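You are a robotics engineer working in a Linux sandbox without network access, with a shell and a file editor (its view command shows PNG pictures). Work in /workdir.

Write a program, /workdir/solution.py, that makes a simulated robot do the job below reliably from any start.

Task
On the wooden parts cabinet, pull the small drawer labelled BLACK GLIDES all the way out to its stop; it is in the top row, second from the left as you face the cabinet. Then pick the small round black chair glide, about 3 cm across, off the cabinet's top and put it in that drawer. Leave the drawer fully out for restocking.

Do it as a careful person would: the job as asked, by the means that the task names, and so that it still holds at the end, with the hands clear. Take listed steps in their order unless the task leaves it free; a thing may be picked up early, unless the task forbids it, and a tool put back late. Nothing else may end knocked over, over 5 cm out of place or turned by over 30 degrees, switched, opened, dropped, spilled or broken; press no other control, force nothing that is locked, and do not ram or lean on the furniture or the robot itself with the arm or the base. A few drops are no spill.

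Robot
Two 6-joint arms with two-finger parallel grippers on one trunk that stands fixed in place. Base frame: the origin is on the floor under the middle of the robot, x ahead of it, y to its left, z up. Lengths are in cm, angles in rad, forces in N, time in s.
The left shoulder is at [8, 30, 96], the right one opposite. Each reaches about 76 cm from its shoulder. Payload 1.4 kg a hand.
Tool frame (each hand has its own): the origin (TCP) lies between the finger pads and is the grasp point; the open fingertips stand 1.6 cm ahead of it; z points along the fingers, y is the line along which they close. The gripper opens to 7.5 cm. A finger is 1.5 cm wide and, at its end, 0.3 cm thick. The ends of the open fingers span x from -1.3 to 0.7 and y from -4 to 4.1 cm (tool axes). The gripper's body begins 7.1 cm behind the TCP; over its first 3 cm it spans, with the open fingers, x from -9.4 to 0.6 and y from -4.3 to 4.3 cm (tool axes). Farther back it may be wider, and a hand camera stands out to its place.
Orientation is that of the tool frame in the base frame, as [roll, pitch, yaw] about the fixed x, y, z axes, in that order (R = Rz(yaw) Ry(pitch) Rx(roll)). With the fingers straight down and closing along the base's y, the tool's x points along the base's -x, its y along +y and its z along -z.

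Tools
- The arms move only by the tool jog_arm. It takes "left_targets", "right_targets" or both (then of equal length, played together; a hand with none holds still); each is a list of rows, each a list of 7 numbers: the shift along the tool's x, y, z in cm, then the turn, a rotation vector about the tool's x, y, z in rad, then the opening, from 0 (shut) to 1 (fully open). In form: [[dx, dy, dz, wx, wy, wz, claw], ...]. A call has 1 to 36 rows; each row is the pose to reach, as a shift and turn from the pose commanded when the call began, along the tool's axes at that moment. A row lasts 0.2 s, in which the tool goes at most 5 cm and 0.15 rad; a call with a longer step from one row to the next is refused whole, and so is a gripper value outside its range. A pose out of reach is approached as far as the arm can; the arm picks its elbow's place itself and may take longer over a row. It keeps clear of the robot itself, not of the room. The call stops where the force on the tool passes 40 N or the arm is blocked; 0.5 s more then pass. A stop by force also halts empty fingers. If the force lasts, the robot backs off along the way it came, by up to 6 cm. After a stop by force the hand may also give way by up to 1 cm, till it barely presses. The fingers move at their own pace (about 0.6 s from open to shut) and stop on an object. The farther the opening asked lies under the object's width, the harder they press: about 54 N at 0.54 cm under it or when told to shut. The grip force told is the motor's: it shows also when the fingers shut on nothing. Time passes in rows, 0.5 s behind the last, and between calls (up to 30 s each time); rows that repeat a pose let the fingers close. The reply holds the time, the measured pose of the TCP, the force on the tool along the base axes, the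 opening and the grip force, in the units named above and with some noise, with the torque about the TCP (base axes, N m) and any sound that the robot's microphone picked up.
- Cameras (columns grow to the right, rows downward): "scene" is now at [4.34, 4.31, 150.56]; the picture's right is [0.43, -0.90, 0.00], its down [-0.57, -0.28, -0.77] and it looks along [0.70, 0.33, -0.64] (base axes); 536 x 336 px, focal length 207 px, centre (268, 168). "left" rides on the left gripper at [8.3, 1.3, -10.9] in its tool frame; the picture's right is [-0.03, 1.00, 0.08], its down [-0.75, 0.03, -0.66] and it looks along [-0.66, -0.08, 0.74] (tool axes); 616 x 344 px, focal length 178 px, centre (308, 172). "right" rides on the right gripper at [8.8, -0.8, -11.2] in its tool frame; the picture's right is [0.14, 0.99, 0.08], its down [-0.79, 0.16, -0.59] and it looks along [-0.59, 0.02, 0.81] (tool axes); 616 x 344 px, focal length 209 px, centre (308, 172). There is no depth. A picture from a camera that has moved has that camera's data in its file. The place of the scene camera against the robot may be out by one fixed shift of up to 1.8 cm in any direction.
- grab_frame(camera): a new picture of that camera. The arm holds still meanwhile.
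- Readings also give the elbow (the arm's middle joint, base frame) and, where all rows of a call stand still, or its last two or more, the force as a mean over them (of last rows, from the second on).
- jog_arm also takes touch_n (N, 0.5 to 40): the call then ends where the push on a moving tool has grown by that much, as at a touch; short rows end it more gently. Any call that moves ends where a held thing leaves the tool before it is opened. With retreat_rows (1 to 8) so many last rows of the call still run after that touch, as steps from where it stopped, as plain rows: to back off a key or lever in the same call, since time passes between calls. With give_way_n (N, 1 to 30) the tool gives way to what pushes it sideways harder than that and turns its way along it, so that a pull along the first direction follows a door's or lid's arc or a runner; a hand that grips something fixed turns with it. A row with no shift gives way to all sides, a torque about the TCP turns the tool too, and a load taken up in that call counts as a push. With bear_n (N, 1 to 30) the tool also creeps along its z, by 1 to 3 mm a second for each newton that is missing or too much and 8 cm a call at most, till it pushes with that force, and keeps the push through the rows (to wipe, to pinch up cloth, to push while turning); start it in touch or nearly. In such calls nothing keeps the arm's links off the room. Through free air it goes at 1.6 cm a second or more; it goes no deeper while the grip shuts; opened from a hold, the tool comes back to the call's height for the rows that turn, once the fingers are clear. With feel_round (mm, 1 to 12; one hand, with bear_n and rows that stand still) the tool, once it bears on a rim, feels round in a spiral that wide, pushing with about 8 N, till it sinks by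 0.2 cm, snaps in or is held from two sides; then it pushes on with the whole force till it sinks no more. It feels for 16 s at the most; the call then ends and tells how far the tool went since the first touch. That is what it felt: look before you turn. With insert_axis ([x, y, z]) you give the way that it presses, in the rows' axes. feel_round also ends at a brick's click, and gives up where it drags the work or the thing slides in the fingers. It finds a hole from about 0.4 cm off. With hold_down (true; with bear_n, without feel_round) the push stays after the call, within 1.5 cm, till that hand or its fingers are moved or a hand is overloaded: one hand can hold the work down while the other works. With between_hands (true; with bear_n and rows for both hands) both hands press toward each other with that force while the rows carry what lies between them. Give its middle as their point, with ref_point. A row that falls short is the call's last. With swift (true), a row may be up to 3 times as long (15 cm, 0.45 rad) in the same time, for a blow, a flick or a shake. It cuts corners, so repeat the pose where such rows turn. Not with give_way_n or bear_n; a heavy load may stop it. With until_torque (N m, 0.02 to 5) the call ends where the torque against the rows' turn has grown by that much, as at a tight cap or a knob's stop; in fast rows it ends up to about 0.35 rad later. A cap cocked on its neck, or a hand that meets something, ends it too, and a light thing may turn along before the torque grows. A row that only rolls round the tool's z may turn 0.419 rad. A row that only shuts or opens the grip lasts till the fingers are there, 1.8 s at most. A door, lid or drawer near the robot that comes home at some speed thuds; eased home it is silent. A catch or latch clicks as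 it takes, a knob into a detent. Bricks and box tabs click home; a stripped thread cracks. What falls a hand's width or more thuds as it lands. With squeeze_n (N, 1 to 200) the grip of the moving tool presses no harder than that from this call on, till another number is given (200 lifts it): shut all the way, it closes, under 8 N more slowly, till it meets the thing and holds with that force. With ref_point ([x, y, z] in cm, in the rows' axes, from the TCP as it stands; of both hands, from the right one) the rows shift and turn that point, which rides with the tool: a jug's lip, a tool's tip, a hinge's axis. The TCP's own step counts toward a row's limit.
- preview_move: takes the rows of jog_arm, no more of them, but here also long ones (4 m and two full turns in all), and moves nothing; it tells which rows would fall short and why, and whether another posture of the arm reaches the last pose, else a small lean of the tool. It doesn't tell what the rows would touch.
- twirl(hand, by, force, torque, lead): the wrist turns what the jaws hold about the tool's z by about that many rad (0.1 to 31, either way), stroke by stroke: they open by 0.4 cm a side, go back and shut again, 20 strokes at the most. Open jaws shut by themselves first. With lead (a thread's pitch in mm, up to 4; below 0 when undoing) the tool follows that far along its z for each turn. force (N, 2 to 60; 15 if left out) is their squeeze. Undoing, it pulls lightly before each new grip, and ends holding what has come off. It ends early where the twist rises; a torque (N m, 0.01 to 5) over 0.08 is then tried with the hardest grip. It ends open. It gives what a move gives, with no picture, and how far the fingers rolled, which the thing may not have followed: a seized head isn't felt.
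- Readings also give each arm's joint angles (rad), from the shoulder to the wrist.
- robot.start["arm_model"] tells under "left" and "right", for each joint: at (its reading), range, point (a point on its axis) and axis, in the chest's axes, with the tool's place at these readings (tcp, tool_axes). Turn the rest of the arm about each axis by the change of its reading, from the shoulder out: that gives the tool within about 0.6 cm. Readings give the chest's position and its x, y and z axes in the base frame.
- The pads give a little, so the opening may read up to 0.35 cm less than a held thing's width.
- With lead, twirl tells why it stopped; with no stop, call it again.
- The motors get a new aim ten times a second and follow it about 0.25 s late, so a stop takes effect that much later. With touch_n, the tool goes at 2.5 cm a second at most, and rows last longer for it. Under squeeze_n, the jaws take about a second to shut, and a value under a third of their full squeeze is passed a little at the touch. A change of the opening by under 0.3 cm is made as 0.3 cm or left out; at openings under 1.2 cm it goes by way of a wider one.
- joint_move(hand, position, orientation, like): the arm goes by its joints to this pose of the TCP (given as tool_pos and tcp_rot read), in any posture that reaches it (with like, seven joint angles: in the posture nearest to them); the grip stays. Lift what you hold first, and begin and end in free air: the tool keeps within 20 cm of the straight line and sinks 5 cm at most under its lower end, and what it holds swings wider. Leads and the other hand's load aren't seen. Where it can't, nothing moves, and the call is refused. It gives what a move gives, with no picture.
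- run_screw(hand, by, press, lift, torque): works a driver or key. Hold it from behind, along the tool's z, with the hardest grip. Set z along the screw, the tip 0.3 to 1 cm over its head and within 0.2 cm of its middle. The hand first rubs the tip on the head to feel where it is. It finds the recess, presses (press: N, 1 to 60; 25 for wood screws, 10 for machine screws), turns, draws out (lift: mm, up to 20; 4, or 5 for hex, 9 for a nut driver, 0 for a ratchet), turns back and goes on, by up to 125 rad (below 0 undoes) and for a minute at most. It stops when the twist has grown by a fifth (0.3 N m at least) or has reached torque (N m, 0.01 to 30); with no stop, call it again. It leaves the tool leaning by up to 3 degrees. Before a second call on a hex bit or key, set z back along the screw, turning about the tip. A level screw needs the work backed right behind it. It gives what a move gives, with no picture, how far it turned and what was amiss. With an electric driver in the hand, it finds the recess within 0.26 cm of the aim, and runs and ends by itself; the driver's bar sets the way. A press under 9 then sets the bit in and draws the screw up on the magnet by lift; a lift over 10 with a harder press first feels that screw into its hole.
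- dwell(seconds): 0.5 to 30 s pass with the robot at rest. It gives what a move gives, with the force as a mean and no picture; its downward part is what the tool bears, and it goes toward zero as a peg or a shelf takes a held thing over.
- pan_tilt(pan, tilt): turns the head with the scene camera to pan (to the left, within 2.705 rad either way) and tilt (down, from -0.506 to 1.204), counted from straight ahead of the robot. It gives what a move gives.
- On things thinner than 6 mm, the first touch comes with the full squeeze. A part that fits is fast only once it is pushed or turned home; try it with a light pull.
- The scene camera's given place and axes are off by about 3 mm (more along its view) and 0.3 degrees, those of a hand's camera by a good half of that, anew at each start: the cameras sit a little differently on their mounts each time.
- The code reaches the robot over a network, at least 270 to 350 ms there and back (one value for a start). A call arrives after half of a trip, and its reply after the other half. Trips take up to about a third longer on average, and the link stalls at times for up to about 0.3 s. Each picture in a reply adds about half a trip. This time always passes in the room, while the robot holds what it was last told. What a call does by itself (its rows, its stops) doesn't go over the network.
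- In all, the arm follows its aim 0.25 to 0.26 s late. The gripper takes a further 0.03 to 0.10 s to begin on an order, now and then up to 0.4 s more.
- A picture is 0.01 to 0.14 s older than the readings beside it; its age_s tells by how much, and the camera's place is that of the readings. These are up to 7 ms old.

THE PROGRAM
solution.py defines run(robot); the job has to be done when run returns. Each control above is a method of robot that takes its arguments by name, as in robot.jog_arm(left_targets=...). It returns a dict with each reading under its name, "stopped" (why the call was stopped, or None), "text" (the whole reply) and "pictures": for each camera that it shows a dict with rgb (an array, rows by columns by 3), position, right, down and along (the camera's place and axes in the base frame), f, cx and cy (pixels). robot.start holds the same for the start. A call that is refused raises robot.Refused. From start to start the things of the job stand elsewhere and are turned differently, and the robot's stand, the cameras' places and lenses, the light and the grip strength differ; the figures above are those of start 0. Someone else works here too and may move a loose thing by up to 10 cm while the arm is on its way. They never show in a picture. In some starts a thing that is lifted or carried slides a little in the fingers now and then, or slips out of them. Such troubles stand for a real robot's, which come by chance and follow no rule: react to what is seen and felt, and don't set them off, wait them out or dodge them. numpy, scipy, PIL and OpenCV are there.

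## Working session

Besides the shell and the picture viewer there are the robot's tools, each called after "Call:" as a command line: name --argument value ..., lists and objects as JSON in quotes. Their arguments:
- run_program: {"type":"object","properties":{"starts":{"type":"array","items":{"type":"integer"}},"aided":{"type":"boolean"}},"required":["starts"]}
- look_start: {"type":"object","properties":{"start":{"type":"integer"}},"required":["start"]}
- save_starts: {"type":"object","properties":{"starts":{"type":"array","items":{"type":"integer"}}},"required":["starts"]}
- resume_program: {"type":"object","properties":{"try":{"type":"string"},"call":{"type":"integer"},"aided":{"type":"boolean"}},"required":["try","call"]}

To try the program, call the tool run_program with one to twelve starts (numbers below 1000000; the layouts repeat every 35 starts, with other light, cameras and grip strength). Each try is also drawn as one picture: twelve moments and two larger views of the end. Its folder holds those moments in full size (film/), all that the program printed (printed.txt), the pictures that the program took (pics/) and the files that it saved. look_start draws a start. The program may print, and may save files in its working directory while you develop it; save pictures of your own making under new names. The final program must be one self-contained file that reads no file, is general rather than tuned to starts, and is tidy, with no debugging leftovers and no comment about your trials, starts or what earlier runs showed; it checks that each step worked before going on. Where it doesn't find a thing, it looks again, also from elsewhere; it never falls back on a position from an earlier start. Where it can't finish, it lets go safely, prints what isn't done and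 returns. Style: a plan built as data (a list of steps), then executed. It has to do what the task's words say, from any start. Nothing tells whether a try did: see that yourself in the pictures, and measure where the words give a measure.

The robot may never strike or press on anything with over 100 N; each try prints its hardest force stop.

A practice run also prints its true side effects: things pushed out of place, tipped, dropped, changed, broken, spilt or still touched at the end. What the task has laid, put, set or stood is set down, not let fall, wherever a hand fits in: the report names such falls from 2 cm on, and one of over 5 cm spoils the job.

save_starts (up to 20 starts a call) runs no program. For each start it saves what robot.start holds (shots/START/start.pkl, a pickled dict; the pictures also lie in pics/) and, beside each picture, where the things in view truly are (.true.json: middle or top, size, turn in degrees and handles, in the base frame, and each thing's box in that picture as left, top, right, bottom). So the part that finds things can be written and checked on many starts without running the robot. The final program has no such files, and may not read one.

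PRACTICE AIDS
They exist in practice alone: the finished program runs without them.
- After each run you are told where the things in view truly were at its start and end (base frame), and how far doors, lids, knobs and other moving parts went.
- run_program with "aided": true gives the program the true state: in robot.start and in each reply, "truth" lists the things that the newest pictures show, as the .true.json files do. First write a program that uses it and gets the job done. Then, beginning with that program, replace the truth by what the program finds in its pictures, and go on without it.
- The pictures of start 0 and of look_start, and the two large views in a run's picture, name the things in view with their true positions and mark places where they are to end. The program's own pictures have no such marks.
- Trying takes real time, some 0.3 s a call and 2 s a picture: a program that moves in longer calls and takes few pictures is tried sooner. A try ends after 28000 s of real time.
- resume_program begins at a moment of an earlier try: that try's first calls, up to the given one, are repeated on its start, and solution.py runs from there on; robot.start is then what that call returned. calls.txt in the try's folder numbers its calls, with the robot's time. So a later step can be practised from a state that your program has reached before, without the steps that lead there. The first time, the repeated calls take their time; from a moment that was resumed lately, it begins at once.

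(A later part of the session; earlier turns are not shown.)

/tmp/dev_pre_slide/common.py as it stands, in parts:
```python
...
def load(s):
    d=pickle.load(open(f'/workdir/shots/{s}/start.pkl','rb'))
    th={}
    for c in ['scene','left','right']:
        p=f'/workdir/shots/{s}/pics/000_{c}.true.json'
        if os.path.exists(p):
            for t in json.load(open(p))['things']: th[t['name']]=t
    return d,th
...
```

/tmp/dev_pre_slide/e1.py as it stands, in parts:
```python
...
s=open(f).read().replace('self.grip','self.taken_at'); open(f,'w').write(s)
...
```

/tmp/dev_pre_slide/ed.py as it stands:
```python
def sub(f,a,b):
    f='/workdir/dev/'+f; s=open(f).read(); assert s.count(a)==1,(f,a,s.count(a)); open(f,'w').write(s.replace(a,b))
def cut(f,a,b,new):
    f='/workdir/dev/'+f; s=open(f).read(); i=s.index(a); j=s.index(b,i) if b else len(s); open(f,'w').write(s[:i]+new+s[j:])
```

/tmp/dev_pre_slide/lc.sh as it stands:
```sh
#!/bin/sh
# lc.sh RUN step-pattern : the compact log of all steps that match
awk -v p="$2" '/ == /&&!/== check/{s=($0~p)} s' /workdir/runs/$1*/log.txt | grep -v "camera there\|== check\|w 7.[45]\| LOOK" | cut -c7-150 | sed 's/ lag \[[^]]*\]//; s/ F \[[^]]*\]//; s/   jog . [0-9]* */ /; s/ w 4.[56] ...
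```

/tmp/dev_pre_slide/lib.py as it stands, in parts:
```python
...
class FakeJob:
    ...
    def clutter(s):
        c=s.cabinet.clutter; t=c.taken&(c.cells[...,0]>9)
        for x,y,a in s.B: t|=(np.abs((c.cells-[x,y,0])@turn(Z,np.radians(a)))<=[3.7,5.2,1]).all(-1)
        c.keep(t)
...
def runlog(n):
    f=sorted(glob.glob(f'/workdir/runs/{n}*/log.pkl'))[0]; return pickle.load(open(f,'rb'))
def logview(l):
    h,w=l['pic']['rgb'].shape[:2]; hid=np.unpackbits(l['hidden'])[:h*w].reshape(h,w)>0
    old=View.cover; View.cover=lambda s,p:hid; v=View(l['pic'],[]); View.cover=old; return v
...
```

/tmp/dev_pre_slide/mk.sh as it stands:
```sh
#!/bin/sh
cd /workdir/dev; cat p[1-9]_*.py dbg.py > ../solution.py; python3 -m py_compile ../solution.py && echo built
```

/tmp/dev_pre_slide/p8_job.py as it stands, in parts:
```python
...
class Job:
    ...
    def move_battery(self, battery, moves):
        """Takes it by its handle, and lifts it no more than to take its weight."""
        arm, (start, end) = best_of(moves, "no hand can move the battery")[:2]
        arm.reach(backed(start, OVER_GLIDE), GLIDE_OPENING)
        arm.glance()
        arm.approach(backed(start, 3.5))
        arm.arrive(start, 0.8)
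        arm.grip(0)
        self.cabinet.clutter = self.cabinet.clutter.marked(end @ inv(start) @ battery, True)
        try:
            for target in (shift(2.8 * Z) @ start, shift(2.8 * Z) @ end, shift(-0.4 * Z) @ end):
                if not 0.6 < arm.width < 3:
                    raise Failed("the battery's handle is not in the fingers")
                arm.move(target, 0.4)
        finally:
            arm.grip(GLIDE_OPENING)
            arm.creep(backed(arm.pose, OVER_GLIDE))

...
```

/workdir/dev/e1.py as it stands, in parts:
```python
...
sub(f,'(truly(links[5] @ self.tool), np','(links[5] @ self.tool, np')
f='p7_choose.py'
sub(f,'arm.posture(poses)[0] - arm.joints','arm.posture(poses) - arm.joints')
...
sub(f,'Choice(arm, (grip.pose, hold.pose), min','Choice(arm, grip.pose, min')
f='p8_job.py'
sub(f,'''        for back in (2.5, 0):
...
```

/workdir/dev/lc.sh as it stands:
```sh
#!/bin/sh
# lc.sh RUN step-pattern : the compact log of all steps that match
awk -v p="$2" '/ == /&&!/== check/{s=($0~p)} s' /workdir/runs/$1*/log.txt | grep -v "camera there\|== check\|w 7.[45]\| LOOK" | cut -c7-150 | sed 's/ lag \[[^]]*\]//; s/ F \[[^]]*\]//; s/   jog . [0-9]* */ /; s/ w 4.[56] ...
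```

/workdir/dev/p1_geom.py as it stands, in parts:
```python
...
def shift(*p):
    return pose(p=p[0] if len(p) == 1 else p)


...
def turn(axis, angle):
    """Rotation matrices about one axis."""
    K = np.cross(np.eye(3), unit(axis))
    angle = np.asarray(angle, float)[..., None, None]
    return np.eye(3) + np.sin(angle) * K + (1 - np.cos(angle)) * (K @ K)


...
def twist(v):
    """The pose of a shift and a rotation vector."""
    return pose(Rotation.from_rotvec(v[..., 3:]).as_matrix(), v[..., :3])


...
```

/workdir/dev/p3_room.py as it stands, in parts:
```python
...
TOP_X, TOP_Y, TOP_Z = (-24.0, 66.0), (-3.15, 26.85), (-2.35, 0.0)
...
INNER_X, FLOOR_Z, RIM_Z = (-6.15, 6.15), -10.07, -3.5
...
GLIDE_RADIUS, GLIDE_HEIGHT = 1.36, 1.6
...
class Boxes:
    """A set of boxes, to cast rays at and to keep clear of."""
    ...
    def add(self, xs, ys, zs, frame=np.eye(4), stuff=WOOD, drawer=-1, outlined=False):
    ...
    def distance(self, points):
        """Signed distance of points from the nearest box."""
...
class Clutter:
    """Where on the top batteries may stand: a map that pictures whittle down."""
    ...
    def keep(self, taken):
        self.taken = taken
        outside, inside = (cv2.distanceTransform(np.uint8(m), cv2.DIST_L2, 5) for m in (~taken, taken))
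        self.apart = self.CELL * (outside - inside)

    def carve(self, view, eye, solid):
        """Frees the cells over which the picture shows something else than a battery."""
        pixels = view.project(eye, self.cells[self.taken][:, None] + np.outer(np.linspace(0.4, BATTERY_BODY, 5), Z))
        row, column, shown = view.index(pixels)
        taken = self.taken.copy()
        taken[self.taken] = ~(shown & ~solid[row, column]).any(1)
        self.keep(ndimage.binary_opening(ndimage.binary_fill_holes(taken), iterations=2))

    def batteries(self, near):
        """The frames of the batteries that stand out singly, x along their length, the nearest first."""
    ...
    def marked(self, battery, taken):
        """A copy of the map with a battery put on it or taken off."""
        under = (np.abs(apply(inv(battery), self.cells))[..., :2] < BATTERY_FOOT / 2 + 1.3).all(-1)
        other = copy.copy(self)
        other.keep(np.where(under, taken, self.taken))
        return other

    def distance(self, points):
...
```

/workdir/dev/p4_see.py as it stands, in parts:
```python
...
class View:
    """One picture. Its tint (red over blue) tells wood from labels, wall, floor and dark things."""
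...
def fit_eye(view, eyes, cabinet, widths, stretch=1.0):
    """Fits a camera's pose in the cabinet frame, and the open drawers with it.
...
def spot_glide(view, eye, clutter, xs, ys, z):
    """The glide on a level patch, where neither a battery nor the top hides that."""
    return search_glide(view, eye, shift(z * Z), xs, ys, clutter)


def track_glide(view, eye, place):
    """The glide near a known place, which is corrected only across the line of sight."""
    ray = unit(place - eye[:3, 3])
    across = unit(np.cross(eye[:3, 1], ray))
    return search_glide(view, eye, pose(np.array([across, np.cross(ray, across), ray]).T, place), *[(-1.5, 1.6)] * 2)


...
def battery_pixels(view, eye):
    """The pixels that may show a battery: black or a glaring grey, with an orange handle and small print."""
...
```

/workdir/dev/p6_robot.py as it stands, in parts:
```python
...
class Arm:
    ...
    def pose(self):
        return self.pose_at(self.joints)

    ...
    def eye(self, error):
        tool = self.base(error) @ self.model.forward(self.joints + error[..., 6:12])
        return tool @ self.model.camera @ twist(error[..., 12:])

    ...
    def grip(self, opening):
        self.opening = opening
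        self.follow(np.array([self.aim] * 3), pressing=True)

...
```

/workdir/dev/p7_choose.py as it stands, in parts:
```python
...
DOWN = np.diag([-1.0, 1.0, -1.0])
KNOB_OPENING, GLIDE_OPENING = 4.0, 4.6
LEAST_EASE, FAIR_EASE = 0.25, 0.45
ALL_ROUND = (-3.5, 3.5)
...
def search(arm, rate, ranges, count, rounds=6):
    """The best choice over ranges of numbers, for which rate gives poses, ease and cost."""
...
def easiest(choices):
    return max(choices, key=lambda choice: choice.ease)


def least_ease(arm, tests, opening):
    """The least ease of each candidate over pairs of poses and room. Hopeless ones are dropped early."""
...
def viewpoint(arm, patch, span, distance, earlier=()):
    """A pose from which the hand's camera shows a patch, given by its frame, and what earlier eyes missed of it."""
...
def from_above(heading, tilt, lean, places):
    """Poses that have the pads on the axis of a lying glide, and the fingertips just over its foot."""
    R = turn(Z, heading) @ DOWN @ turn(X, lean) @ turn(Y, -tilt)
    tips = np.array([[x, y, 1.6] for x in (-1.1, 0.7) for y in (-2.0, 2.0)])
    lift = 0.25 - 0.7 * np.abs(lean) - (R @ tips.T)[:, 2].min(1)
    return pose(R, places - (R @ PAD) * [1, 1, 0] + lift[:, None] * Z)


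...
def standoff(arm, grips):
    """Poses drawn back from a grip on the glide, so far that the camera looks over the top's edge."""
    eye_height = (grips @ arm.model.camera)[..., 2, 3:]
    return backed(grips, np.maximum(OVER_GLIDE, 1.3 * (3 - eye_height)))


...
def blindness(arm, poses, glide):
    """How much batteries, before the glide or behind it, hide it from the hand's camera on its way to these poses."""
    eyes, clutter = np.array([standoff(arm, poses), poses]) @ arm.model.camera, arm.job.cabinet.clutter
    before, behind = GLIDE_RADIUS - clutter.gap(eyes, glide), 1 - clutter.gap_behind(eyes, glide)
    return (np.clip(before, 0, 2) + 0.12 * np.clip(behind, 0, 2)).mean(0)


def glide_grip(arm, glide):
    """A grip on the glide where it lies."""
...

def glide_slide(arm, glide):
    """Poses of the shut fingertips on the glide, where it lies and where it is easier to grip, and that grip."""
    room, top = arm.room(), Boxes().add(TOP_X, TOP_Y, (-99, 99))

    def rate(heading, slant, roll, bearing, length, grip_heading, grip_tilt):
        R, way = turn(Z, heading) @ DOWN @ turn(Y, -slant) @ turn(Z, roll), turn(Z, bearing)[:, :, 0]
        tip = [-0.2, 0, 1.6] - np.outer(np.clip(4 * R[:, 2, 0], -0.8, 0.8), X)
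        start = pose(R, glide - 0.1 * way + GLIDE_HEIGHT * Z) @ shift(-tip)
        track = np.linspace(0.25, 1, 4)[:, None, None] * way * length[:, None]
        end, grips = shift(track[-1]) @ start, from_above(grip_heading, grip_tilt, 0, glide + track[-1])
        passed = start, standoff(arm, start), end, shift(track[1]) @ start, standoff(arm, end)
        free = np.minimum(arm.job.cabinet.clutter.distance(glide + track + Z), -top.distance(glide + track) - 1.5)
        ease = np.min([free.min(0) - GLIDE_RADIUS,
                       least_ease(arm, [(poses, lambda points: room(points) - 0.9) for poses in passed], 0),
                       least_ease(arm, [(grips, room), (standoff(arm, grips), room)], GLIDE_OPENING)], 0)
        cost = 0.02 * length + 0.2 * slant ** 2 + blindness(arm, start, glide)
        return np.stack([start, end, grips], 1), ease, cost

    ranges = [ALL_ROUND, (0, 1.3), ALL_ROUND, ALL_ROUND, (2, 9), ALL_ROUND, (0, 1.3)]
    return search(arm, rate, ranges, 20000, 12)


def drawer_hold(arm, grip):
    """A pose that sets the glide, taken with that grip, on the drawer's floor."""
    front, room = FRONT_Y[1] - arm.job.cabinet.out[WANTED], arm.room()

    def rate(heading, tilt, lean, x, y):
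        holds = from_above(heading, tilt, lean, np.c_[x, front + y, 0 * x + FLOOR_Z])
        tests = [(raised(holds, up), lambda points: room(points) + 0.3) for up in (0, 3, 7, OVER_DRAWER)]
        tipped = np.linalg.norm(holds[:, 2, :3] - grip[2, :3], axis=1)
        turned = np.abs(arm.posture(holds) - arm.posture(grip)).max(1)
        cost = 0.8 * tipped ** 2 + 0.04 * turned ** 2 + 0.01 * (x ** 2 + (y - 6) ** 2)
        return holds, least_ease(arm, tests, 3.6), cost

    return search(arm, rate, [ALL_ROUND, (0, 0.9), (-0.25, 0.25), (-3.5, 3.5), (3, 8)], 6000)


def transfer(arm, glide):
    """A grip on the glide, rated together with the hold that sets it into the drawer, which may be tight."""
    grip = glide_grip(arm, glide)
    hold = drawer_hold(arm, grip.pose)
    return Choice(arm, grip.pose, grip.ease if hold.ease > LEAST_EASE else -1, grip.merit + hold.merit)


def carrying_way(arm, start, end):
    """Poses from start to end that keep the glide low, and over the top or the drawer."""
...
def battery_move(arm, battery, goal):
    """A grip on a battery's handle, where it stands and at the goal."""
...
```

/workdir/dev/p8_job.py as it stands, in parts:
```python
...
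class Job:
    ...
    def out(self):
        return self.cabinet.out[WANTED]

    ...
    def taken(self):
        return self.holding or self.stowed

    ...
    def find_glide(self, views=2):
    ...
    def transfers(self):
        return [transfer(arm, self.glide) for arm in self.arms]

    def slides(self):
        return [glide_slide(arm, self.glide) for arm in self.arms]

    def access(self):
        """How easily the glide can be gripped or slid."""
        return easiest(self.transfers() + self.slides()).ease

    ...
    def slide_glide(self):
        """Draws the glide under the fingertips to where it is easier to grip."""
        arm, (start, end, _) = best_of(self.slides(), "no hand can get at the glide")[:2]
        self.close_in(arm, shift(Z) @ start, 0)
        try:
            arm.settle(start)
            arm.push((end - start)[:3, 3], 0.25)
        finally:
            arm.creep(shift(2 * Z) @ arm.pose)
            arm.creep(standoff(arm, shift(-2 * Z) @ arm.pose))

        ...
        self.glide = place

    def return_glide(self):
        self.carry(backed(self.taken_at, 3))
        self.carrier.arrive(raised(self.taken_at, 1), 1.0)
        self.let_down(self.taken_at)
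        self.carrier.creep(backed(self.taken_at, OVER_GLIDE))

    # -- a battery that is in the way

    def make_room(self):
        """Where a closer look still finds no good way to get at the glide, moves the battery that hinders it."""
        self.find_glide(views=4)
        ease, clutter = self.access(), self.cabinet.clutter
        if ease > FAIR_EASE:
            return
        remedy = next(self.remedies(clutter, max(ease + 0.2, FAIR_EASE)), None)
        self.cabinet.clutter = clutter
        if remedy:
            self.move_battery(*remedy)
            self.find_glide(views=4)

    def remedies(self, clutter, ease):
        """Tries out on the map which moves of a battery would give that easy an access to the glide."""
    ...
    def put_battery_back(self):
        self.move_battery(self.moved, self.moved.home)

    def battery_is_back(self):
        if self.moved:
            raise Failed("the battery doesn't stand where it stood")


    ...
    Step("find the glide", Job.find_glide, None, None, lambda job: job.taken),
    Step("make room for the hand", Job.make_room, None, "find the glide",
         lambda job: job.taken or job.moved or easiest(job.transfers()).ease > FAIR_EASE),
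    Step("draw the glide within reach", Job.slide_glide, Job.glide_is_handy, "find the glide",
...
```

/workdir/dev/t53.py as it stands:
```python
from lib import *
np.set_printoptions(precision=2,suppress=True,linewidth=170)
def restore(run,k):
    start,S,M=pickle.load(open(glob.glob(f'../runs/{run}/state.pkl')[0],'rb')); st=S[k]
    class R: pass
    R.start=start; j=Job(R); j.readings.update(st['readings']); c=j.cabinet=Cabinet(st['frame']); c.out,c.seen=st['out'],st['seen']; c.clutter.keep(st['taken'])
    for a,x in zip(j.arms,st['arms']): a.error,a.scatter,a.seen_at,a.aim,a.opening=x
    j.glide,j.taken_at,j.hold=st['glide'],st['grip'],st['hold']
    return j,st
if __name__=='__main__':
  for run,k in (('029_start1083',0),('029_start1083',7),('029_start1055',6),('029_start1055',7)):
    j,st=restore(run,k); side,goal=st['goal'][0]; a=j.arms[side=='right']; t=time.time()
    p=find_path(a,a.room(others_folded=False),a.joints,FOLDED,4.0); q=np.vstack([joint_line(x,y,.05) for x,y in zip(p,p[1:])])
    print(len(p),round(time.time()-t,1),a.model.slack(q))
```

View /workdir/runs/033_start1065/film.png

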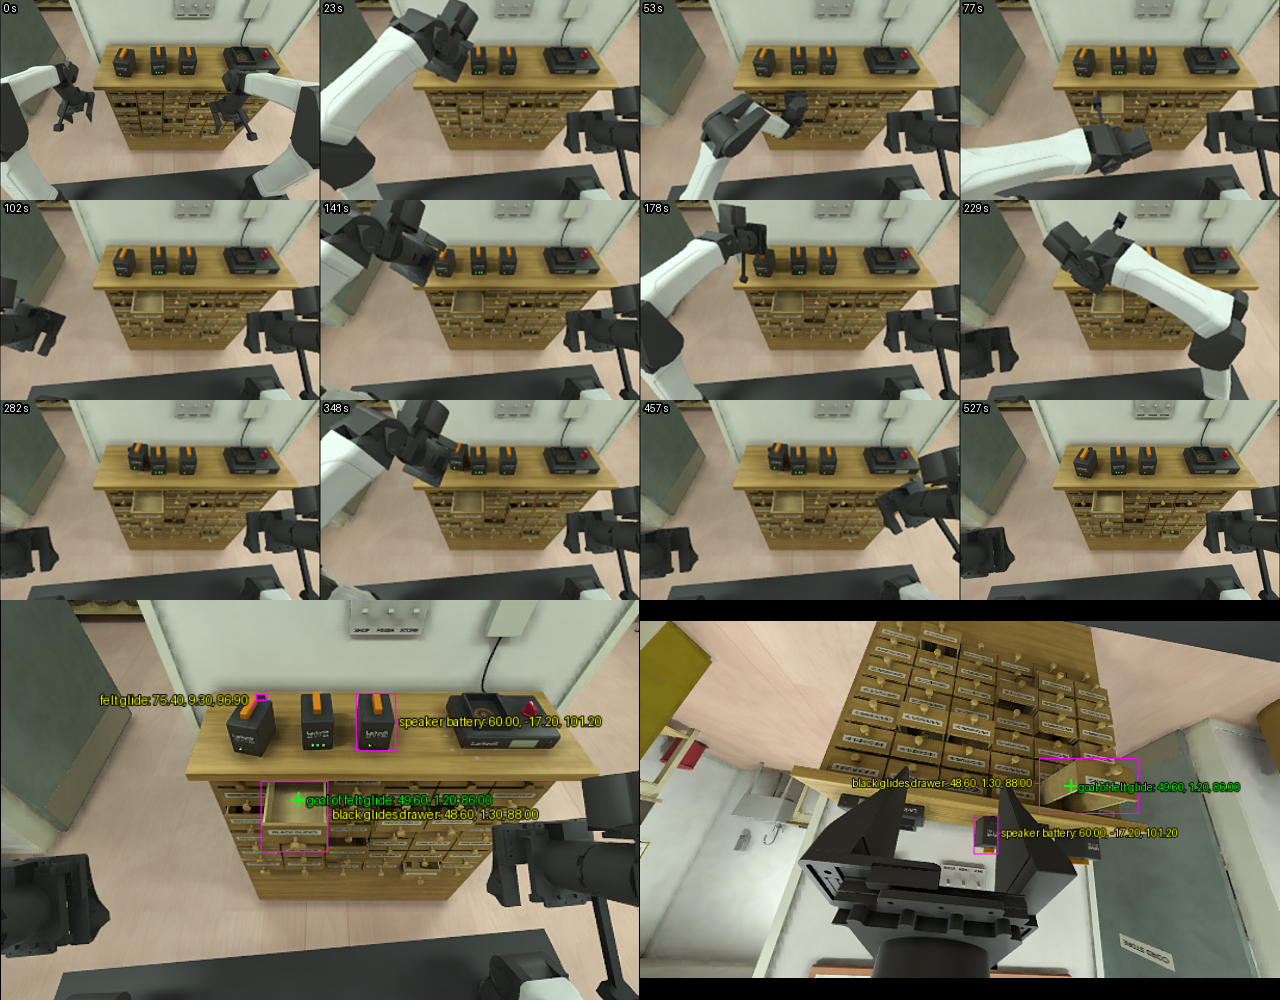

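```bash
cd /workdir/dev; cat > t59.py <<'E'
from t53 import *
j,st=restore('033_start1065',3); c=j.cabinet.clutter
print(j.glide,[b[:3,3] for b in c.batteries(j.glide)],j.access())
b=c.batteries(j.glide)[0]; j.cabinet.clutter=o=c.marked(b,False)
for _ in range(3): t=time.time(); s=j.slides()[0]; print('without',j.transfers()[0].ease,s.ease,s.pose[:,:3,3].ravel(),s.pose[0,:3,2],time.time()-t)
j.cabinet.clutter=c
t=time.time()
for m,aside in j.remedies(c,.45): print(m.arm.side,m.home[:3,3],aside[:3,3],j.access(),time.time()-t)
E
python3 t59.py; ./lc.sh 033_start1065 "make room" | cut -c1-900
```

```text
[-10.29  22.03   0.  ] [] -1.2913974616645825
 == make room for the hand make_room|GLIDE 8 [-19.73,13.63,0] 0.31|GLIDE 9 [-12.53,17.18,0] 0.5|GLIDE 10 [-17.2,24.26,0] 0.45|GLIDE 11 [-11.95,17.03,0] 0.84|[-20.77,-1.28,18.89]|[-10.61,3.53,15.66]|T [-10.57,4.81,13.37]|T [-10.29,6.19,11.17]|[-10.28,6.65,10.22]|[-10.32,6.71,10.04]|[-10.46,6.75,9.99] w 1.58 |[-10.46,6.86,10.13] w 1.58 |[-5.01,10.18,10.48] w 1.58 |[-4.34,10.37,10.61] w 1.58 |[-4.35,10.43,10.65] w 1.58 |[-4.33,10.43,10.64]|T [-5.13,8.01,13.81]|[-16.96,-8.53,23.44]|GLIDE 13 [-12.1,17.01,0] 0.84|GLIDE 14 [-15.82,11.21,0] 0.55|GLIDE 15 [-11.68,16.84,0] 0.47|GLIDE 16 [-18.03,20.53,0] 0.52Traceback (most recent call last):
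  File "/workdir/dev/t59.py", line 4, in <module>
    b=c.batteries(j.glide)[0]; j.cabinet.clutter=o=c.marked(b,False)
      ~~~~~~~~~~~~~~~~~~~~^^^
IndexError: list index out of range
```

```bash
cd /workdir/dev; cat > t59.py <<'E'
from t53 import *
j,st=restore('033_start1065',3)
_,L=runlog('033_start1065')
def cl(l):
    c=Clutter(); c.keep(np.unpackbits(l['taken'])[:c.taken.size].reshape(c.taken.shape)>0); return c
for i in (12,17): print(i,[b[:3,3] for b in cl(L[i]).batteries(j.glide)])
c=cl(L[12])
b=c.batteries(j.glide)[0]; j.cabinet.clutter=o=c.marked(b,False)
for _ in range(3): t=time.time(); s=j.slides()[0]; print('without',j.transfers()[0].ease,s.ease,s.pose[:,:3,3].ravel(),s.pose[0,:3,2],time.time()-t)
j.cabinet.clutter=c
t=time.time()
for m,aside in j.remedies(c,.3): print(m.arm.side,m.home[:3,3],aside[:3,3],j.access(),time.time()-t)
print(time.time()-t)
E
python3 t59.py
```

```text
12 []
17 []Traceback (most recent call last):
  File "/workdir/dev/t59.py", line 8, in <module>
    b=c.batteries(j.glide)[0]; j.cabinet.clutter=o=c.marked(b,False)
      ~~~~~~~~~~~~~~~~~~~~^^^
IndexError: list index out of range
```

```bash
cd /workdir/dev; cat > t59.py <<'E'
from t53 import *
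j,st=restore('033_start1065',3)
_,L=runlog('033_start1065')
c=Clutter()
for i in (8,9,10,11):
    v=logview(L[i]); c.carve(v,L[i]['eye'],battery_pixels(v,L[i]['eye']))
print([b[:3,3] for b in c.batteries(j.glide)])
pickle.dump(c.taken,open('c15.pkl','wb'))
b=c.batteries(j.glide)[0]; j.cabinet.clutter=o=c.marked(b,False)
for _ in range(3): t=time.time(); s=j.slides()[0]; print('without',j.transfers()[0].ease,s.ease,s.pose[:,:3,3].ravel(),s.pose[0,:3,2],time.time()-t)
j.cabinet.clutter=c
t=time.time()
for m,aside in j.remedies(c,.3): print(m.arm.side,m.home[:3,3],aside[:3,3],j.access(),time.time()-t)
print(time.time()-t)
E
python3 t59.py
```

```text
[array([-10.18,   7.47,   0.  ]), array([4.65, 9.02, 0.  ])]
without -1.2553525740355311 -0.1526109049665281 [-11.14  20.81   2.41 -11.71  15.26   2.41 -11.    15.77   1.71] [ 0.07  0.9  -0.44] 4.506604909896851
without -1.2817419180915695 0.45536527485724265 [-10.64  20.7    2.22 -12.91  13.32   2.22 -12.75  13.96   1.77] [ 0.2   0.9  -0.38] 4.825747728347778
without -1.2307056295692729 1.1958495601514227 [-10.77  20.77   2.3  -16.73  14.34   2.3  -16.78  15.17   1.35] [ 0.43  0.79 -0.43] 4.13500714302063
7.731731653213501
```

```bash
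cd /workdir/dev; cat > t60.py <<'E'
from t53 import *
from multiprocessing import Pool
def fingertips_on(R, glide):
    tip = [-0.2, 0, 1.6] - np.outer(np.clip(4 * R[:, 2, 0], -0.8, 0.8), X)
    return pose(R, glide + GLIDE_HEIGHT * Z) @ shift(-tip)
def slideA(arm, glide):
    room, top = arm.room(), Boxes().add(TOP_X, TOP_Y, (-99, 99))
    def rate1(bearing, length, heading, tilt):
        track = np.linspace(0.2, 1, 5)[:, None, None] * turn(Z, bearing)[:, :, 0] * length[:, None]
        grips = from_above(heading, tilt, 0, glide + track[-1])
        free = np.minimum(arm.job.cabinet.clutter.distance(glide + track + Z), -top.distance(glide + track) - 1.5)
        return track[-1], np.minimum(free.min(0) - GLIDE_RADIUS, least_ease(arm, [(grips, room), (standoff(arm, grips), room)], GLIDE_OPENING)), 0.02*length
    way=search(arm,rate1,[ALL_ROUND,(2,13),ALL_ROUND,(0,1.3)],10000,8)
    def rate(heading, slant, roll):
        start=fingertips_on(turn(Z, heading) @ DOWN @ turn(Y, -slant) @ turn(Z, roll),glide); end=shift(way.pose)@start
        passed = start, standoff(arm, start), end, shift(way.pose/2) @ start, standoff(arm, end)
        ease=least_ease(arm, [(poses, lambda points: room(points) - 0.9) for poses in passed], 0)
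        return np.stack([start,end],1),np.minimum(ease,way.ease),0.2 * slant ** 2 + blindness(arm, start, glide)
    return search(arm,rate,[ALL_ROUND,(0,1.3),ALL_ROUND],8000,8)
def slideB(arm, glide):
    room, top = arm.room(), Boxes().add(TOP_X, TOP_Y, (-99, 99))
    tight=lambda points: room(points) - 0.9
    def rate1(heading, slant, roll):
        start=fingertips_on(turn(Z, heading) @ DOWN @ turn(Y, -slant) @ turn(Z, roll),glide)
        return start,least_ease(arm, [(start,tight),(standoff(arm,start),tight)], 0),0.2 * slant ** 2 + blindness(arm, start, glide)
    first=search(arm,rate1,[ALL_ROUND,(0,1.3),ALL_ROUND],8000,6)
    if first.ease<LEAST_EASE: return first
    def rate(bearing, length, heading, tilt,*spin):
        start=fingertips_on(first.pose[:3,:3]@Rotation.from_rotvec(np.transpose(spin)).as_matrix(),glide)
        track = np.linspace(0.25, 1, 4)[:, None, None] * turn(Z, bearing)[:, :, 0] * length[:, None]
        end,grips = shift(track[-1])@start,from_above(heading, tilt, 0, glide + track[-1])
        passed = start, standoff(arm, start), end, shift(track[1]) @ start, standoff(arm, end)
        free = np.minimum(arm.job.cabinet.clutter.distance(glide + track + Z), -top.distance(glide + track) - 1.5)
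        ease = np.min([free.min(0) - GLIDE_RADIUS, least_ease(arm, [(poses, tight) for poses in passed], 0), least_ease(arm, [(grips, room), (standoff(arm, grips), room)], GLIDE_OPENING)], 0)
        return np.stack([start,end],1),ease,0.02*length+blindness(arm,start,glide)
    return search(arm,rate,[ALL_ROUND,(2,13),ALL_ROUND,(0,1.3)]+[(-.2,.2)]*3,10000,12)
def case(a):
    mv,g=a
    j,st=restore('033_start1065',3); c=Clutter(); c.keep(pickle.load(open('c15.pkl','rb'))); b=c.batteries(j.glide)[0]
    if mv: c=c.marked(b,False).marked(shift(6,3.6,0)@b,True)
    j.cabinet.clutter=c; g=np.array([*g,0.]); out=[]
    if c.distance((g+Z)[None])[0]<1: return None
    for f in (glide_slide,slideA,slideB):
        t=time.process_time(); out.append(' '.join('%5.2f'%f(j.arms[0],g).ease for _ in range(3))+' %.0fs'%((time.process_time()-t)/3))
    return f'{mv} {g[:2]} grip {glide_grip(j.arms[0],g).ease:5.2f} | '+' | '.join(out)
G=[(-10.2,22.1),(-12,17),(-8,20),(-15,24),(-6,24),(-16,16),(-20,22),(-3,16),(-12,14.6),(-2,6)]
with Pool(4) as p:
    for r in p.map(case,[(m,g) for m in (0,1) for g in G]):
        if r: print(r)
E
nproc; OMP_NUM_THREADS=1 OPENBLAS_NUM_THREADS=1 python3 t60.py
```

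```text
2
0 [-10.2  22.1] grip -1.51 | -2.15 -2.15 -2.15 1s | -1.60 -1.60 -1.37 0s | -1.68 -1.60 -1.60 0s
0 [-12.  17.] grip -0.71 | -2.15 -2.15 -0.51 1s |  0.12  0.09  0.10 1s |  0.08  0.08  0.03 0s
0 [-8. 20.] grip -1.49 | -2.15 -2.15 -2.15 1s | -2.01 -2.00 -2.00 0s | -2.01 -2.01 -2.00 0s
0 [-15.  24.] grip -0.73 | -2.15 -2.15 -2.15 1s | -0.13 -0.08 -0.16 1s | -0.15 -0.18 -0.18 0s
0 [-6. 24.] grip -2.15 | -2.15 -2.15 -2.15 1s | -1.87 -1.83 -1.86 0s | -1.77 -1.76 -1.85 0s
0 [-16.  16.] grip  1.13 |  1.23  0.90  1.21 1s |  1.23  1.22  1.22 1s |  1.23  1.22  1.23 3s
0 [-20.  22.] grip  1.16 |  1.22 -2.15 -2.15 1s |  1.20  1.21  1.19 1s |  1.20  1.20  1.20 3s
0 [-3. 16.] grip -0.79 | -2.15 -2.15 -2.15 1s | -1.16 -1.18 -1.15 1s | -1.14 -1.11 -1.13 0s
0 [-12.   14.6] grip -1.40 |  0.34 -2.15  0.36 1s | -0.01 -0.02 -0.03 1s |  0.36  0.43  0.42 2s
0 [-2.  6.] grip  0.46 |  1.24  1.23  1.23 2s |  1.23  1.23  1.23 1s |  1.23  1.23  1.23 4s
1 [-10.2  22.1] grip -1.35 | -2.15 -2.15 -2.15 1s | -0.24 -0.26 -0.24 1s | -0.50 -0.28 -0.22 0s
1 [-12.  17.] grip  0.02 |  1.21  1.24  1.20 2s |  1.20  1.23  1.22 1s |  1.23  1.22  1.22 3s
1 [-8. 20.] grip -1.45 | -2.15 -2.15 -2.00 1s | -0.54 -0.54 -0.59 1s | -0.55 -0.62 -0.60 0s
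1 [-15.  24.] grip -0.71 | -2.15 -2.15 -2.15 1s |  0.80  0.80  0.79 1s |  0.80  0.83  0.76 3s
1 [-6. 24.] grip -2.15 | -2.15 -2.15 -2.15 1s | -2.00 -2.15 -2.00 0s | -2.00 -2.01 -2.00 0s
1 [-16.  16.] grip  1.18 |  1.22  1.22  1.22 2s |  1.23  1.22  1.22 1s |  1.22  1.23  1.22 4s
1 [-20.  22.] grip  1.16 |  1.20  1.12 -2.15 1s |  1.20  1.19  1.20 1s |  1.22  1.20  1.22 3s
1 [-12.   14.6] grip  0.39 |  1.24  1.24  1.22 2s |  1.24  1.24  1.24 1s |  1.24  1.24  1.24 3s
```

```bash
cd /workdir/dev; python3 - <<'E'
from ed import *
cut('p7_choose.py','def glide_slide(','def drawer_hold','''def fingertips_on(glide, R):
    """Poses, turned like that, that have the shut fingertips on the middle of a lying glide."""
    tip = [-0.2, 0, 1.6] - np.outer(np.clip(4 * R[:, 2, 0], -0.8, 0.8), X)
    return pose(R, glide + GLIDE_HEIGHT * Z) @ shift(-tip)


def glide_slide(arm, glide):
    """Poses of the shut fingertips on the glide, where it lies and where it is easier to grip."""
    room, top = arm.room(), Boxes().add(TOP_X, TOP_Y, (-99, 99))

    def touch_ease(*touches):
        passed = touches + tuple(standoff(arm, poses) for poses in touches[::2])
        return least_ease(arm, [(poses, lambda points: room(points) - 0.9) for poses in passed], 0)

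    def rate_touch(heading, slant, roll):
        start = fingertips_on(glide, turn(Z, heading) @ DOWN @ turn(Y, -slant) @ turn(Z, roll))
        return start, touch_ease(start), 0.2 * slant ** 2 + blindness(arm, start, glide)

    def rate_slide(bearing, length, grip_heading, grip_tilt, *spin):
        start = fingertips_on(glide, touch.pose[:3, :3] @ Rotation.from_rotvec(np.transpose(spin)).as_matrix())
        track = np.linspace(0.25, 1, 4)[:, None, None] * turn(Z, bearing)[:, :, 0] * length[:, None]
        end, grips = shift(track[-1]) @ start, from_above(grip_heading, grip_tilt, 0, glide + track[-1])
        free = np.minimum(arm.job.cabinet.clutter.distance(glide + track + Z), -top.distance(glide + track) - 1.5)
        ease = np.min([free.min(0) - GLIDE_RADIUS, touch_ease(start, shift(track[1]) @ start, end),
                       least_ease(arm, [(grips, room), (standoff(arm, grips), room)], GLIDE_OPENING)], 0)
        return np.stack([start, end], 1), ease, 0.02 * length + blindness(arm, start, glide)

    touch = search(arm, rate_touch, [ALL_ROUND, (0, 1.3), ALL_ROUND], 8000)
    if touch.ease <= LEAST_EASE:
        return touch
    return search(arm, rate_slide, [ALL_ROUND, (2, 13), ALL_ROUND, (0, 1.3)] + [(-0.2, 0.2)] * 3, 6000, 12)


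''')
sub('p8_job.py','arm, (start, end, _) = best_of','arm, (start, end) = best_of')
sub('p8_job.py','''moves the battery that hinders it."""
        self.find_glide(views=4)''','''moves the battery that hinders it."""
        if self.moved:
            self.put_battery_back()
            self.battery_is_back()
        self.find_glide(views=4)''')
sub('p8_job.py','''    # -- a battery that is in the way
''','''    # -- a battery that is in the way

    def has_room(self):
        """Whether the glide is fairly easy to grip or, once a battery has been moved, can be got at in any way."""
        return self.access() > LEAST_EASE if self.moved else easiest(self.transfers()).ease > FAIR_EASE
''')
sub('p8_job.py','''Job.make_room, None, "find the glide",
         lambda job: job.taken or job.moved or easiest(job.transfers()).ease > FAIR_EASE),''','''Job.make_room, None, "find the glide", lambda job: job.taken or job.has_room()),''')
E
./mk.sh; cat > t61.py <<'E'
from t53 import *
from multiprocessing import Pool
def case(g):
    j,st=restore('033_start1065',3); c=Clutter(); c.keep(pickle.load(open('c15.pkl','rb')))
    j.cabinet.clutter=c; j.glide=g=np.array([*g,0.]); t=time.process_time(); e=j.access()
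    if e>FAIR_EASE: return f'{g[:2]} ok {e:.2f}'
    r=next(j.remedies(c,max(e+.2,FAIR_EASE)),None)
    if r: return f'{g[:2]} {e:.2f} -> {(r[1]-r[0].home)[:2,3]} {j.access():.2f} {time.process_time()-t:.0f}s'
    j.cabinet.clutter=c.marked(c.batteries(g)[0],False); e1=j.access(); c.keep(c.taken&(c.cells[...,0]>50)); j.cabinet.clutter=c
    return f'{g[:2]} {e:.2f} none; without one {e1:.2f}, all {j.access():.2f} {time.process_time()-t:.0f}s'
G=[(-10.2,22.1),(-12,17),(-8,20),(-15,24),(-6,24),(-3,16),(-6,16),(-3,20),(-11,25)]
with Pool(2) as p:
    for r in p.map(case,G,1): print(r)
E
OMP_NUM_THREADS=1 OPENBLAS_NUM_THREADS=1 python3 t61.py
```

```text
built
[-10.2  22.1] -1.54 -> [5.   8.66] 0.51 41s
[-12.  17.] 0.07 -> [6.06 3.5 ] 1.22 18s
[-8. 20.] -1.77 none; without one 1.24, all 1.24 37s
[-15.  24.] -0.12 -> [6.06 3.5 ] 0.83 17s
[-6. 24.] -2.00 none; without one 0.25, all 0.32 18s
[-3. 16.] -0.82 none; without one 0.44, all 1.24 60s
[-6. 16.] -1.17 -> [-5.    8.66] 0.45 35s
[-3. 20.] -1.55 none; without one 0.16, all 1.24 48s
[-11.  25.] -1.23 none; without one 0.35, all 0.33 18s
```

Call:
run_program --starts '[1065,260,295,1055]'

```text
start 1065: the program ran to its end; ended at 461 s after 142 calls; force stops 0; side effects: none; picture: runs/034_start1065/film.png
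truly, at the start (base frame, cm): black glides drawer middle [64.9, -0.1, 88.0], slid to 0.0 (shut 0.0, open 16.4); twenty-five millimetre beech knob middle [54.7, -27.3, 70.4], turned -98.0 degrees; speaker battery middle [60.9, 10.7, 101.2], turned -104.0 degrees; white glides drawer middle [66.1, 13.9, 88.0], slid to 0.0 (shut 0.0, open 16.4); grey glides drawer middle [62.5, -28.0, 88.0], slid to 0.0 (shut 0.0, open 16.4); beech plugs ten drawer middle [66.1, 13.9, 79.5], slid to 0.0 (shut 0.0, open 16.4); beige glides drawer middle [61.4, -41.9, 88.0], slid to 0.0 (shut 0.0, open 16.4); beech plugs sixteen drawer middle [62.5, -28.0, 79.5], slid to -0.0 (shut 0.0, open 16.4); sixty millimetre beech tenon key middle [59.5, 12.0, 69.5], turned -8.0 degrees; beech knobs twenty-five drawer middle [59.6, -27.7, 71.0], slid to 3.0 (shut 0.0, open 16.4); beech keys forty drawer middle [61.4, -41.9, 79.5], slid to 0.0 (shut 0.0, open 16.4); speaker battery middle [60.0, -17.2, 101.2], turned -95.0 degrees; beech keys sixty drawer middle [63.5, 14.1, 71.0], slid to 2.56 (shut 0.0, open 16.4); brown glides drawer middle [61.1, -13.8, 88.0], slid to 2.65 (shut 0.0, open 16.4); beech knobs thirty drawer middle [58.6, -41.7, 71.0], slid to 2.78 (shut 0.0, open 16.4); twenty-five millimetre beech knob middle [60.5, -27.8, 70.4], turned -100.0 degrees
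truly, at the end (base frame, cm): black glides drawer middle [48.6, 1.3, 88.0], slid to 16.4 (shut 0.0, open 16.4); felt glide middle [44.5, 2.1, 86.8], turned 133.0 degrees; cab a top [49.6, 1.2, 86.0], turned -95.0 degrees; speaker battery middle [60.0, -17.2, 101.2], turned -95.0 degrees
truly, parts that move: black glides drawer slides from 0 (shut) to 164 (open) mm: 0 at the start, 0 to 164 on the way, 164 at the end; white glides drawer slides from 0 (shut) to 164 (open) mm: 0 at the start, 0 to 0 on the way, 0 at the end; grey glides drawer slides from 0 (shut) to 164 (open) mm: 0 at the start, 0 to 0 on the way, 0 at the end; beech plugs ten drawer slides from 0 (shut) to 164 (open) mm: 0 at the start, 0 to 0 on the way, 0 at the end; beige glides drawer slides from 0 (shut) to 164 (open) mm: 0 at the start, 0 to 0 on the way, 0 at the end; beech plugs sixteen drawer slides from 0 (shut) to 164 (open) mm: -0 at the start, -0 to -0 on the way, -0 at the end; beech knobs twenty-five drawer slides from 0 (shut) to 164 (open) mm: 30 at the start, 30 to 30 on the way, 30 at the end; beech keys forty drawer slides from 0 (shut) to 164 (open) mm: 0 at the start, 0 to 0 on the way, 0 at the end
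draw the glide within reach: the glide no longer lies where it was seen
Done: the glide lies in the drawer, and the drawer is fully out.

start 260: the program ran to its end; ended at 479 s after 158 calls; force stops 0; side effects: none; picture: runs/034_start260/film.png
truly, at the start (base frame, cm): black glides drawer middle [64.9, -0.1, 88.0], slid to 0.0 (shut 0.0, open 16.4); twenty-five millimetre beech knob middle [54.7, -27.3, 70.4], turned -98.0 degrees; speaker battery middle [60.9, 10.7, 101.2], turned -104.0 degrees; white glides drawer middle [66.1, 13.9, 88.0], slid to 0.0 (shut 0.0, open 16.4); grey glides drawer middle [62.5, -28.0, 88.0], slid to 0.0 (shut 0.0, open 16.4); beech plugs ten drawer middle [66.1, 13.9, 79.5], slid to 0.0 (shut 0.0, open 16.4); beige glides drawer middle [61.4, -41.9, 88.0], slid to 0.0 (shut 0.0, open 16.4); beech plugs sixteen drawer middle [62.5, -28.0, 79.5], slid to 0.0 (shut 0.0, open 16.4); sixty millimetre beech tenon key middle [59.5, 12.0, 69.5], turned -8.0 degrees; beech knobs twenty-five drawer middle [59.6, -27.7, 71.0], slid to 3.0 (shut 0.0, open 16.4); beech keys forty drawer middle [61.4, -41.9, 79.5], slid to 0.0 (shut 0.0, open 16.4); beech keys sixty drawer middle [63.5, 14.1, 71.0], slid to 2.56 (shut 0.0, open 16.4); speaker battery middle [60.0, -17.2, 101.2], turned -95.0 degrees; brown glides drawer middle [61.1, -13.8, 88.0], slid to 2.65 (shut 0.0, open 16.4); beech knobs thirty drawer middle [58.6, -41.7, 71.0], slid to 2.78 (shut 0.0, open 16.4); twenty-five millimetre beech knob middle [60.5, -27.8, 70.4], turned -100.0 degrees
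truly, at the end (base frame, cm): black glides drawer middle [48.6, 1.3, 88.0], slid to 16.39 (shut 0.0, open 16.4); felt glide middle [44.8, 1.1, 86.8], turned 171.0 degrees; cab a top [49.6, 1.2, 86.0], turned -95.0 degrees; speaker battery middle [60.0, -17.2, 101.2], turned -95.0 degrees
truly, parts that move: black glides drawer slides from 0 (shut) to 164 (open) mm: 0 at the start, 0 to 164 on the way, 163.9 at the end; white glides drawer slides from 0 (shut) to 164 (open) mm: 0 at the start, 0 to 0 on the way, 0 at the end; grey glides drawer slides from 0 (shut) to 164 (open) mm: 0 at the start, 0 to 0 on the way, 0 at the end; beech plugs ten drawer slides from 0 (shut) to 164 (open) mm: 0 at the start, 0 to 0 on the way, 0 at the end; beige glides drawer slides from 0 (shut) to 164 (open) mm: 0 at the start, 0 to 0 on the way, 0 at the end; beech plugs sixteen drawer slides from 0 (shut) to 164 (open) mm: 0 at the start, 0 to 0 on the way, 0 at the end; beech knobs twenty-five drawer slides from 0 (shut) to 164 (open) mm: 30 at the start, 30 to 30 on the way, 30 at the end; beech keys forty drawer slides from 0 (shut) to 164 (open) mm: 0 at the start, 0 to 0 on the way, 0 at the end
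Done: the glide lies in the drawer, and the drawer is fully out.

start 295: the program ran to its end; ended at 573 s after 174 calls; force stops 0; side effects: none; picture: runs/034_start295/film.png
truly, at the start (base frame, cm): black glides drawer middle [64.9, -0.1, 88.0], slid to 0.0 (shut 0.0, open 16.4); felt glide middle [70.6, 11.5, 96.9], turned -171.0 degrees; twenty-five millimetre beech knob middle [54.7, -27.3, 70.4], turned -98.0 degrees; speaker battery middle [60.9, 10.7, 101.2], turned -104.0 degrees; white glides drawer middle [66.1, 13.9, 88.0], slid to 0.0 (shut 0.0, open 16.4); grey glides drawer middle [62.5, -28.0, 88.0], slid to 0.0 (shut 0.0, open 16.4); beech plugs ten drawer middle [66.1, 13.9, 79.5], slid to 0.0 (shut 0.0, open 16.4); beige glides drawer middle [61.4, -41.9, 88.0], slid to 0.0 (shut 0.0, open 16.4); beech plugs sixteen drawer middle [62.5, -28.0, 79.5], slid to 0.0 (shut 0.0, open 16.4); sixty millimetre beech tenon key middle [59.5, 12.0, 69.5], turned -8.0 degrees; beech knobs twenty-five drawer middle [59.6, -27.7, 71.0], slid to 3.0 (shut 0.0, open 16.4); speaker battery middle [60.0, -17.2, 101.2], turned -95.0 degrees; beech keys forty drawer middle [61.4, -41.9, 79.5], slid to 0.0 (shut 0.0, open 16.4); beech keys sixty drawer middle [63.5, 14.1, 71.0], slid to 2.56 (shut 0.0, open 16.4); brown glides drawer middle [61.1, -13.8, 88.0], slid to 2.65 (shut 0.0, open 16.4); twenty-five millimetre beech knob middle [60.5, -27.8, 70.4], turned -100.0 degrees
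truly, at the end (base frame, cm): black glides drawer middle [48.6, 1.3, 88.0], slid to 16.39 (shut 0.0, open 16.4); felt glide middle [44.8, 0.9, 86.8], turned 82.0 degrees; cab a top [49.6, 1.2, 86.0], turned -95.0 degrees; speaker battery middle [60.0, -17.2, 101.2], turned -95.0 degrees
truly, parts that move: black glides drawer slides from 0 (shut) to 164 (open) mm: 0 at the start, 0 to 164 on the way, 163.9 at the end; white glides drawer slides from 0 (shut) to 164 (open) mm: 0 at the start, 0 to 0 on the way, 0 at the end; grey glides drawer slides from 0 (shut) to 164 (open) mm: 0 at the start, 0 to 0 on the way, 0 at the end; beech plugs ten drawer slides from 0 (shut) to 164 (open) mm: 0 at the start, 0 to 0 on the way, 0 at the end; beige glides drawer slides from 0 (shut) to 164 (open) mm: 0 at the start, 0 to 0 on the way, 0 at the end; beech plugs sixteen drawer slides from 0 (shut) to 164 (open) mm: 0 at the start, 0 to 0 on the way, 0 at the end; beech knobs twenty-five drawer slides from 0 (shut) to 164 (open) mm: 30 at the start, 30 to 30 on the way, 30 at the end; beech keys forty drawer slides from 0 (shut) to 164 (open) mm: 0 at the start, 0 to 0 on the way, 0 at the end
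draw the glide within reach: the glide no longer lies where it was seen
pick the glide up: the left hand was held up 0.9 cm from its aim
Done: the glide lies in the drawer, and the drawer is fully out.

start 1055: the program ran to its end; ended at 254 s after 86 calls; force stops 0; side effects: none; picture: runs/034_start1055/film.png
truly, at the start (base frame, cm): black glides drawer middle [59.4, 16.3, 86.6], slid to 3.03 (shut 0.0, open 16.4); felt glide middle [41.1, 19.4, 95.5], turned 34.0 degrees; white glides drawer middle [45.7, 20.7, 86.6], slid to 0.0 (shut 0.0, open 16.4); speaker battery middle [52.0, 13.9, 99.8], turned -40.0 degrees; beech plugs ten drawer middle [45.7, 20.7, 78.1], slid to 0.0 (shut 0.0, open 16.4); speaker battery middle [64.1, 15.4, 99.8], turned -2.0 degrees; beech plugs twelve drawer middle [59.7, 19.3, 78.1], slid to 0.0 (shut 0.0, open 16.4); beech keys sixty drawer middle [45.7, 20.7, 69.6], slid to 0.0 (shut 0.0, open 16.4); workshop light switch middle [75.9, 31.2, 115.4], turned to 60.0 degrees (shut 0.0, open 60.0); brown glides drawer middle [73.6, 18.0, 86.6], slid to 0.0 (shut 0.0, open 16.4); beech keys seventy drawer middle [59.7, 19.3, 69.6], slid to 0.0 (shut 0.0, open 16.4); speaker battery middle [77.1, 14.2, 99.8], turned -5.0 degrees; beech shims six drawer middle [45.7, 20.7, 61.1], slid to 0.0 (shut 0.0, open 16.4); beech plugs fourteen drawer middle [73.6, 18.0, 78.1], slid to 0.0 (shut 0.0, open 16.4); six millimetre beech shim middle [45.7, 21.6, 59.4], turned -9.0 degrees
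truly, at the end (base frame, cm): black glides drawer middle [58.1, 3.0, 86.6], slid to 16.4 (shut 0.0, open 16.4); felt glide middle [60.1, -0.3, 85.4], turned -20.0 degrees; cab a top [58.2, 4.0, 84.6], turned -5.0 degrees; white glides drawer middle [45.7, 20.7, 86.6], slid to 0.0 (shut 0.0, open 16.4); speaker battery middle [52.0, 13.9, 99.8], turned -40.0 degrees; beech plugs ten drawer middle [45.7, 20.7, 78.1], slid to 0.0 (shut 0.0, open 16.4); beech keys sixty drawer middle [45.7, 20.7, 69.6], slid to 0.0 (shut 0.0, open 16.4)
truly, parts that move: black glides drawer slides from 0 (shut) to 164 (open) mm: 30.3 at the start, 30.3 to 164 on the way, 164 at the end; white glides drawer slides from 0 (shut) to 164 (open) mm: 0 at the start, 0 to 0 on the way, 0 at the end; beech plugs ten drawer slides from 0 (shut) to 164 (open) mm: 0 at the start, 0 to 0 on the way, 0 at the end; beech plugs twelve drawer slides from 0 (shut) to 164 (open) mm: 0 at the start, 0 to 0 on the way, 0 at the end; beech keys sixty drawer slides from 0 (shut) to 164 (open) mm: 0 at the start, 0 to 0 on the way, 0 at the end; workshop light switch turns from 0 (shut) to 60 (open) degrees: 60 at the start, 60 to 60 on the way, 60 at the end; brown glides drawer slides from 0 (shut) to 164 (open) mm: 0 at the start, 0 to 0 on the way, 0 at the end; beech keys seventy drawer slides from 0 (shut) to 164 (open) mm: 0 at the start, 0 to 0 on the way, 0 at the end
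Done: the glide lies in the drawer, and the drawer is fully out.
```

```bash
cd /workdir/dev; cat > t62.py <<'E'
from t53 import *
import traceback
j,st=restore('033_start1065',3); a=j.arms[0]
_,L=runlog('033_start1065')
def T(n,f):
    try: r=f(); print(n,'ok',str(r)[:70].replace('\n',' '))
    except Failed as e: print(n,'Failed',e)
    except Exception: print(n,'CRASH',traceback.format_exc()[-400:])
T('far viewpoint',lambda:viewpoint(a,shift(200,10,0),(15,16),34,[np.eye(4)]).ease)
T('far grip',lambda:transfer(a,np.array([150.,10,0])).ease)
T('far slide',lambda:glide_slide(a,np.array([150.,10,0])).ease)
T('far battery',lambda:battery_move(a,shift(150,0,0),shift(160,0,0)).ease)
T('far carry',lambda:carrying_way(a,shift(150,0,0),shift(160,0,0)).ease)
v=logview(L[8]); e=L[8]['eye']; away=e@pose(turn(X,np.pi))
T('fit away',lambda:fit_eye(v,lambda o:away@twist(o*.01),copy.deepcopy(j.cabinet),(4,3)).quality)
for ang in (.5,.8,1.0,1.2,1.4,1.7):
  for ax in (X,-X,Y,-Y):
    E=e@pose(turn(ax,ang))
    try: fit_eye(v,lambda o:E@twist(o*[1,1,1,.1,.1,.1]),copy.deepcopy(j.cabinet),(10,7,5,3,2,2),1.5)
    except Exception: print('CRASH',ang,ax,traceback.format_exc()[-300:])
T('spot away',lambda:spot_glide(v,away,j.cabinet.clutter,TOP_X,TOP_Y,0))
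T('track away',lambda:track_glide(v,e,np.array([-60,0,0.])))
p=dict(L[8]['pic']); 
for val in (0,255,128):
    p['rgb']=np.full_like(p['rgb'],val); b=View(p,[])
    T('blank fit',lambda:fit_eye(b,lambda o:e@twist(o*.01),copy.deepcopy(j.cabinet),(4,3)).quality)
    T('blank spot',lambda:spot_glide(b,e,j.cabinet.clutter,TOP_X,TOP_Y,0))
c=Clutter(); c.keep(c.taken&False); T('empty clutter',lambda:(c.distance(np.zeros((1,3))),c.batteries(np.zeros(3)),c.carve(v,e,battery_pixels(v,e))))
j.cabinet.clutter=c; T('grip w/o clutter',lambda:transfer(a,np.array([-10.,10,0])).ease)
T('tray shut',lambda:spot_glide(v,e,c,INNER_X,(2.8,-.15),FLOOR_Z))
E
python3 t62.py 2>&1 | cut -c1-220
```

```text
far viewpoint ok -2.153433120215185
far grip ok -2.153433120215185
far slide ok -2.153433120215185
far battery ok -2.153433120215185
far carry ok -2.346667559746857
fit away ok 0.0
spot away Failed the picture doesn't show the cabinet's top
track away ok Sighting(merit=0.0, place=None)
blank fit ok 0.0
blank spot ok Sighting(merit=0.0, place=None)
blank fit ok 0.0
blank spot ok Sighting(merit=0.0, place=None)
blank fit ok 0.0
blank spot ok Sighting(merit=0.0, place=None)
empty clutter ok (array([8.51e+37]), [], None)
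grip w/o clutter ok 1.2353932240479923
tray shut ok Sighting(merit=0.0, place=None)
```

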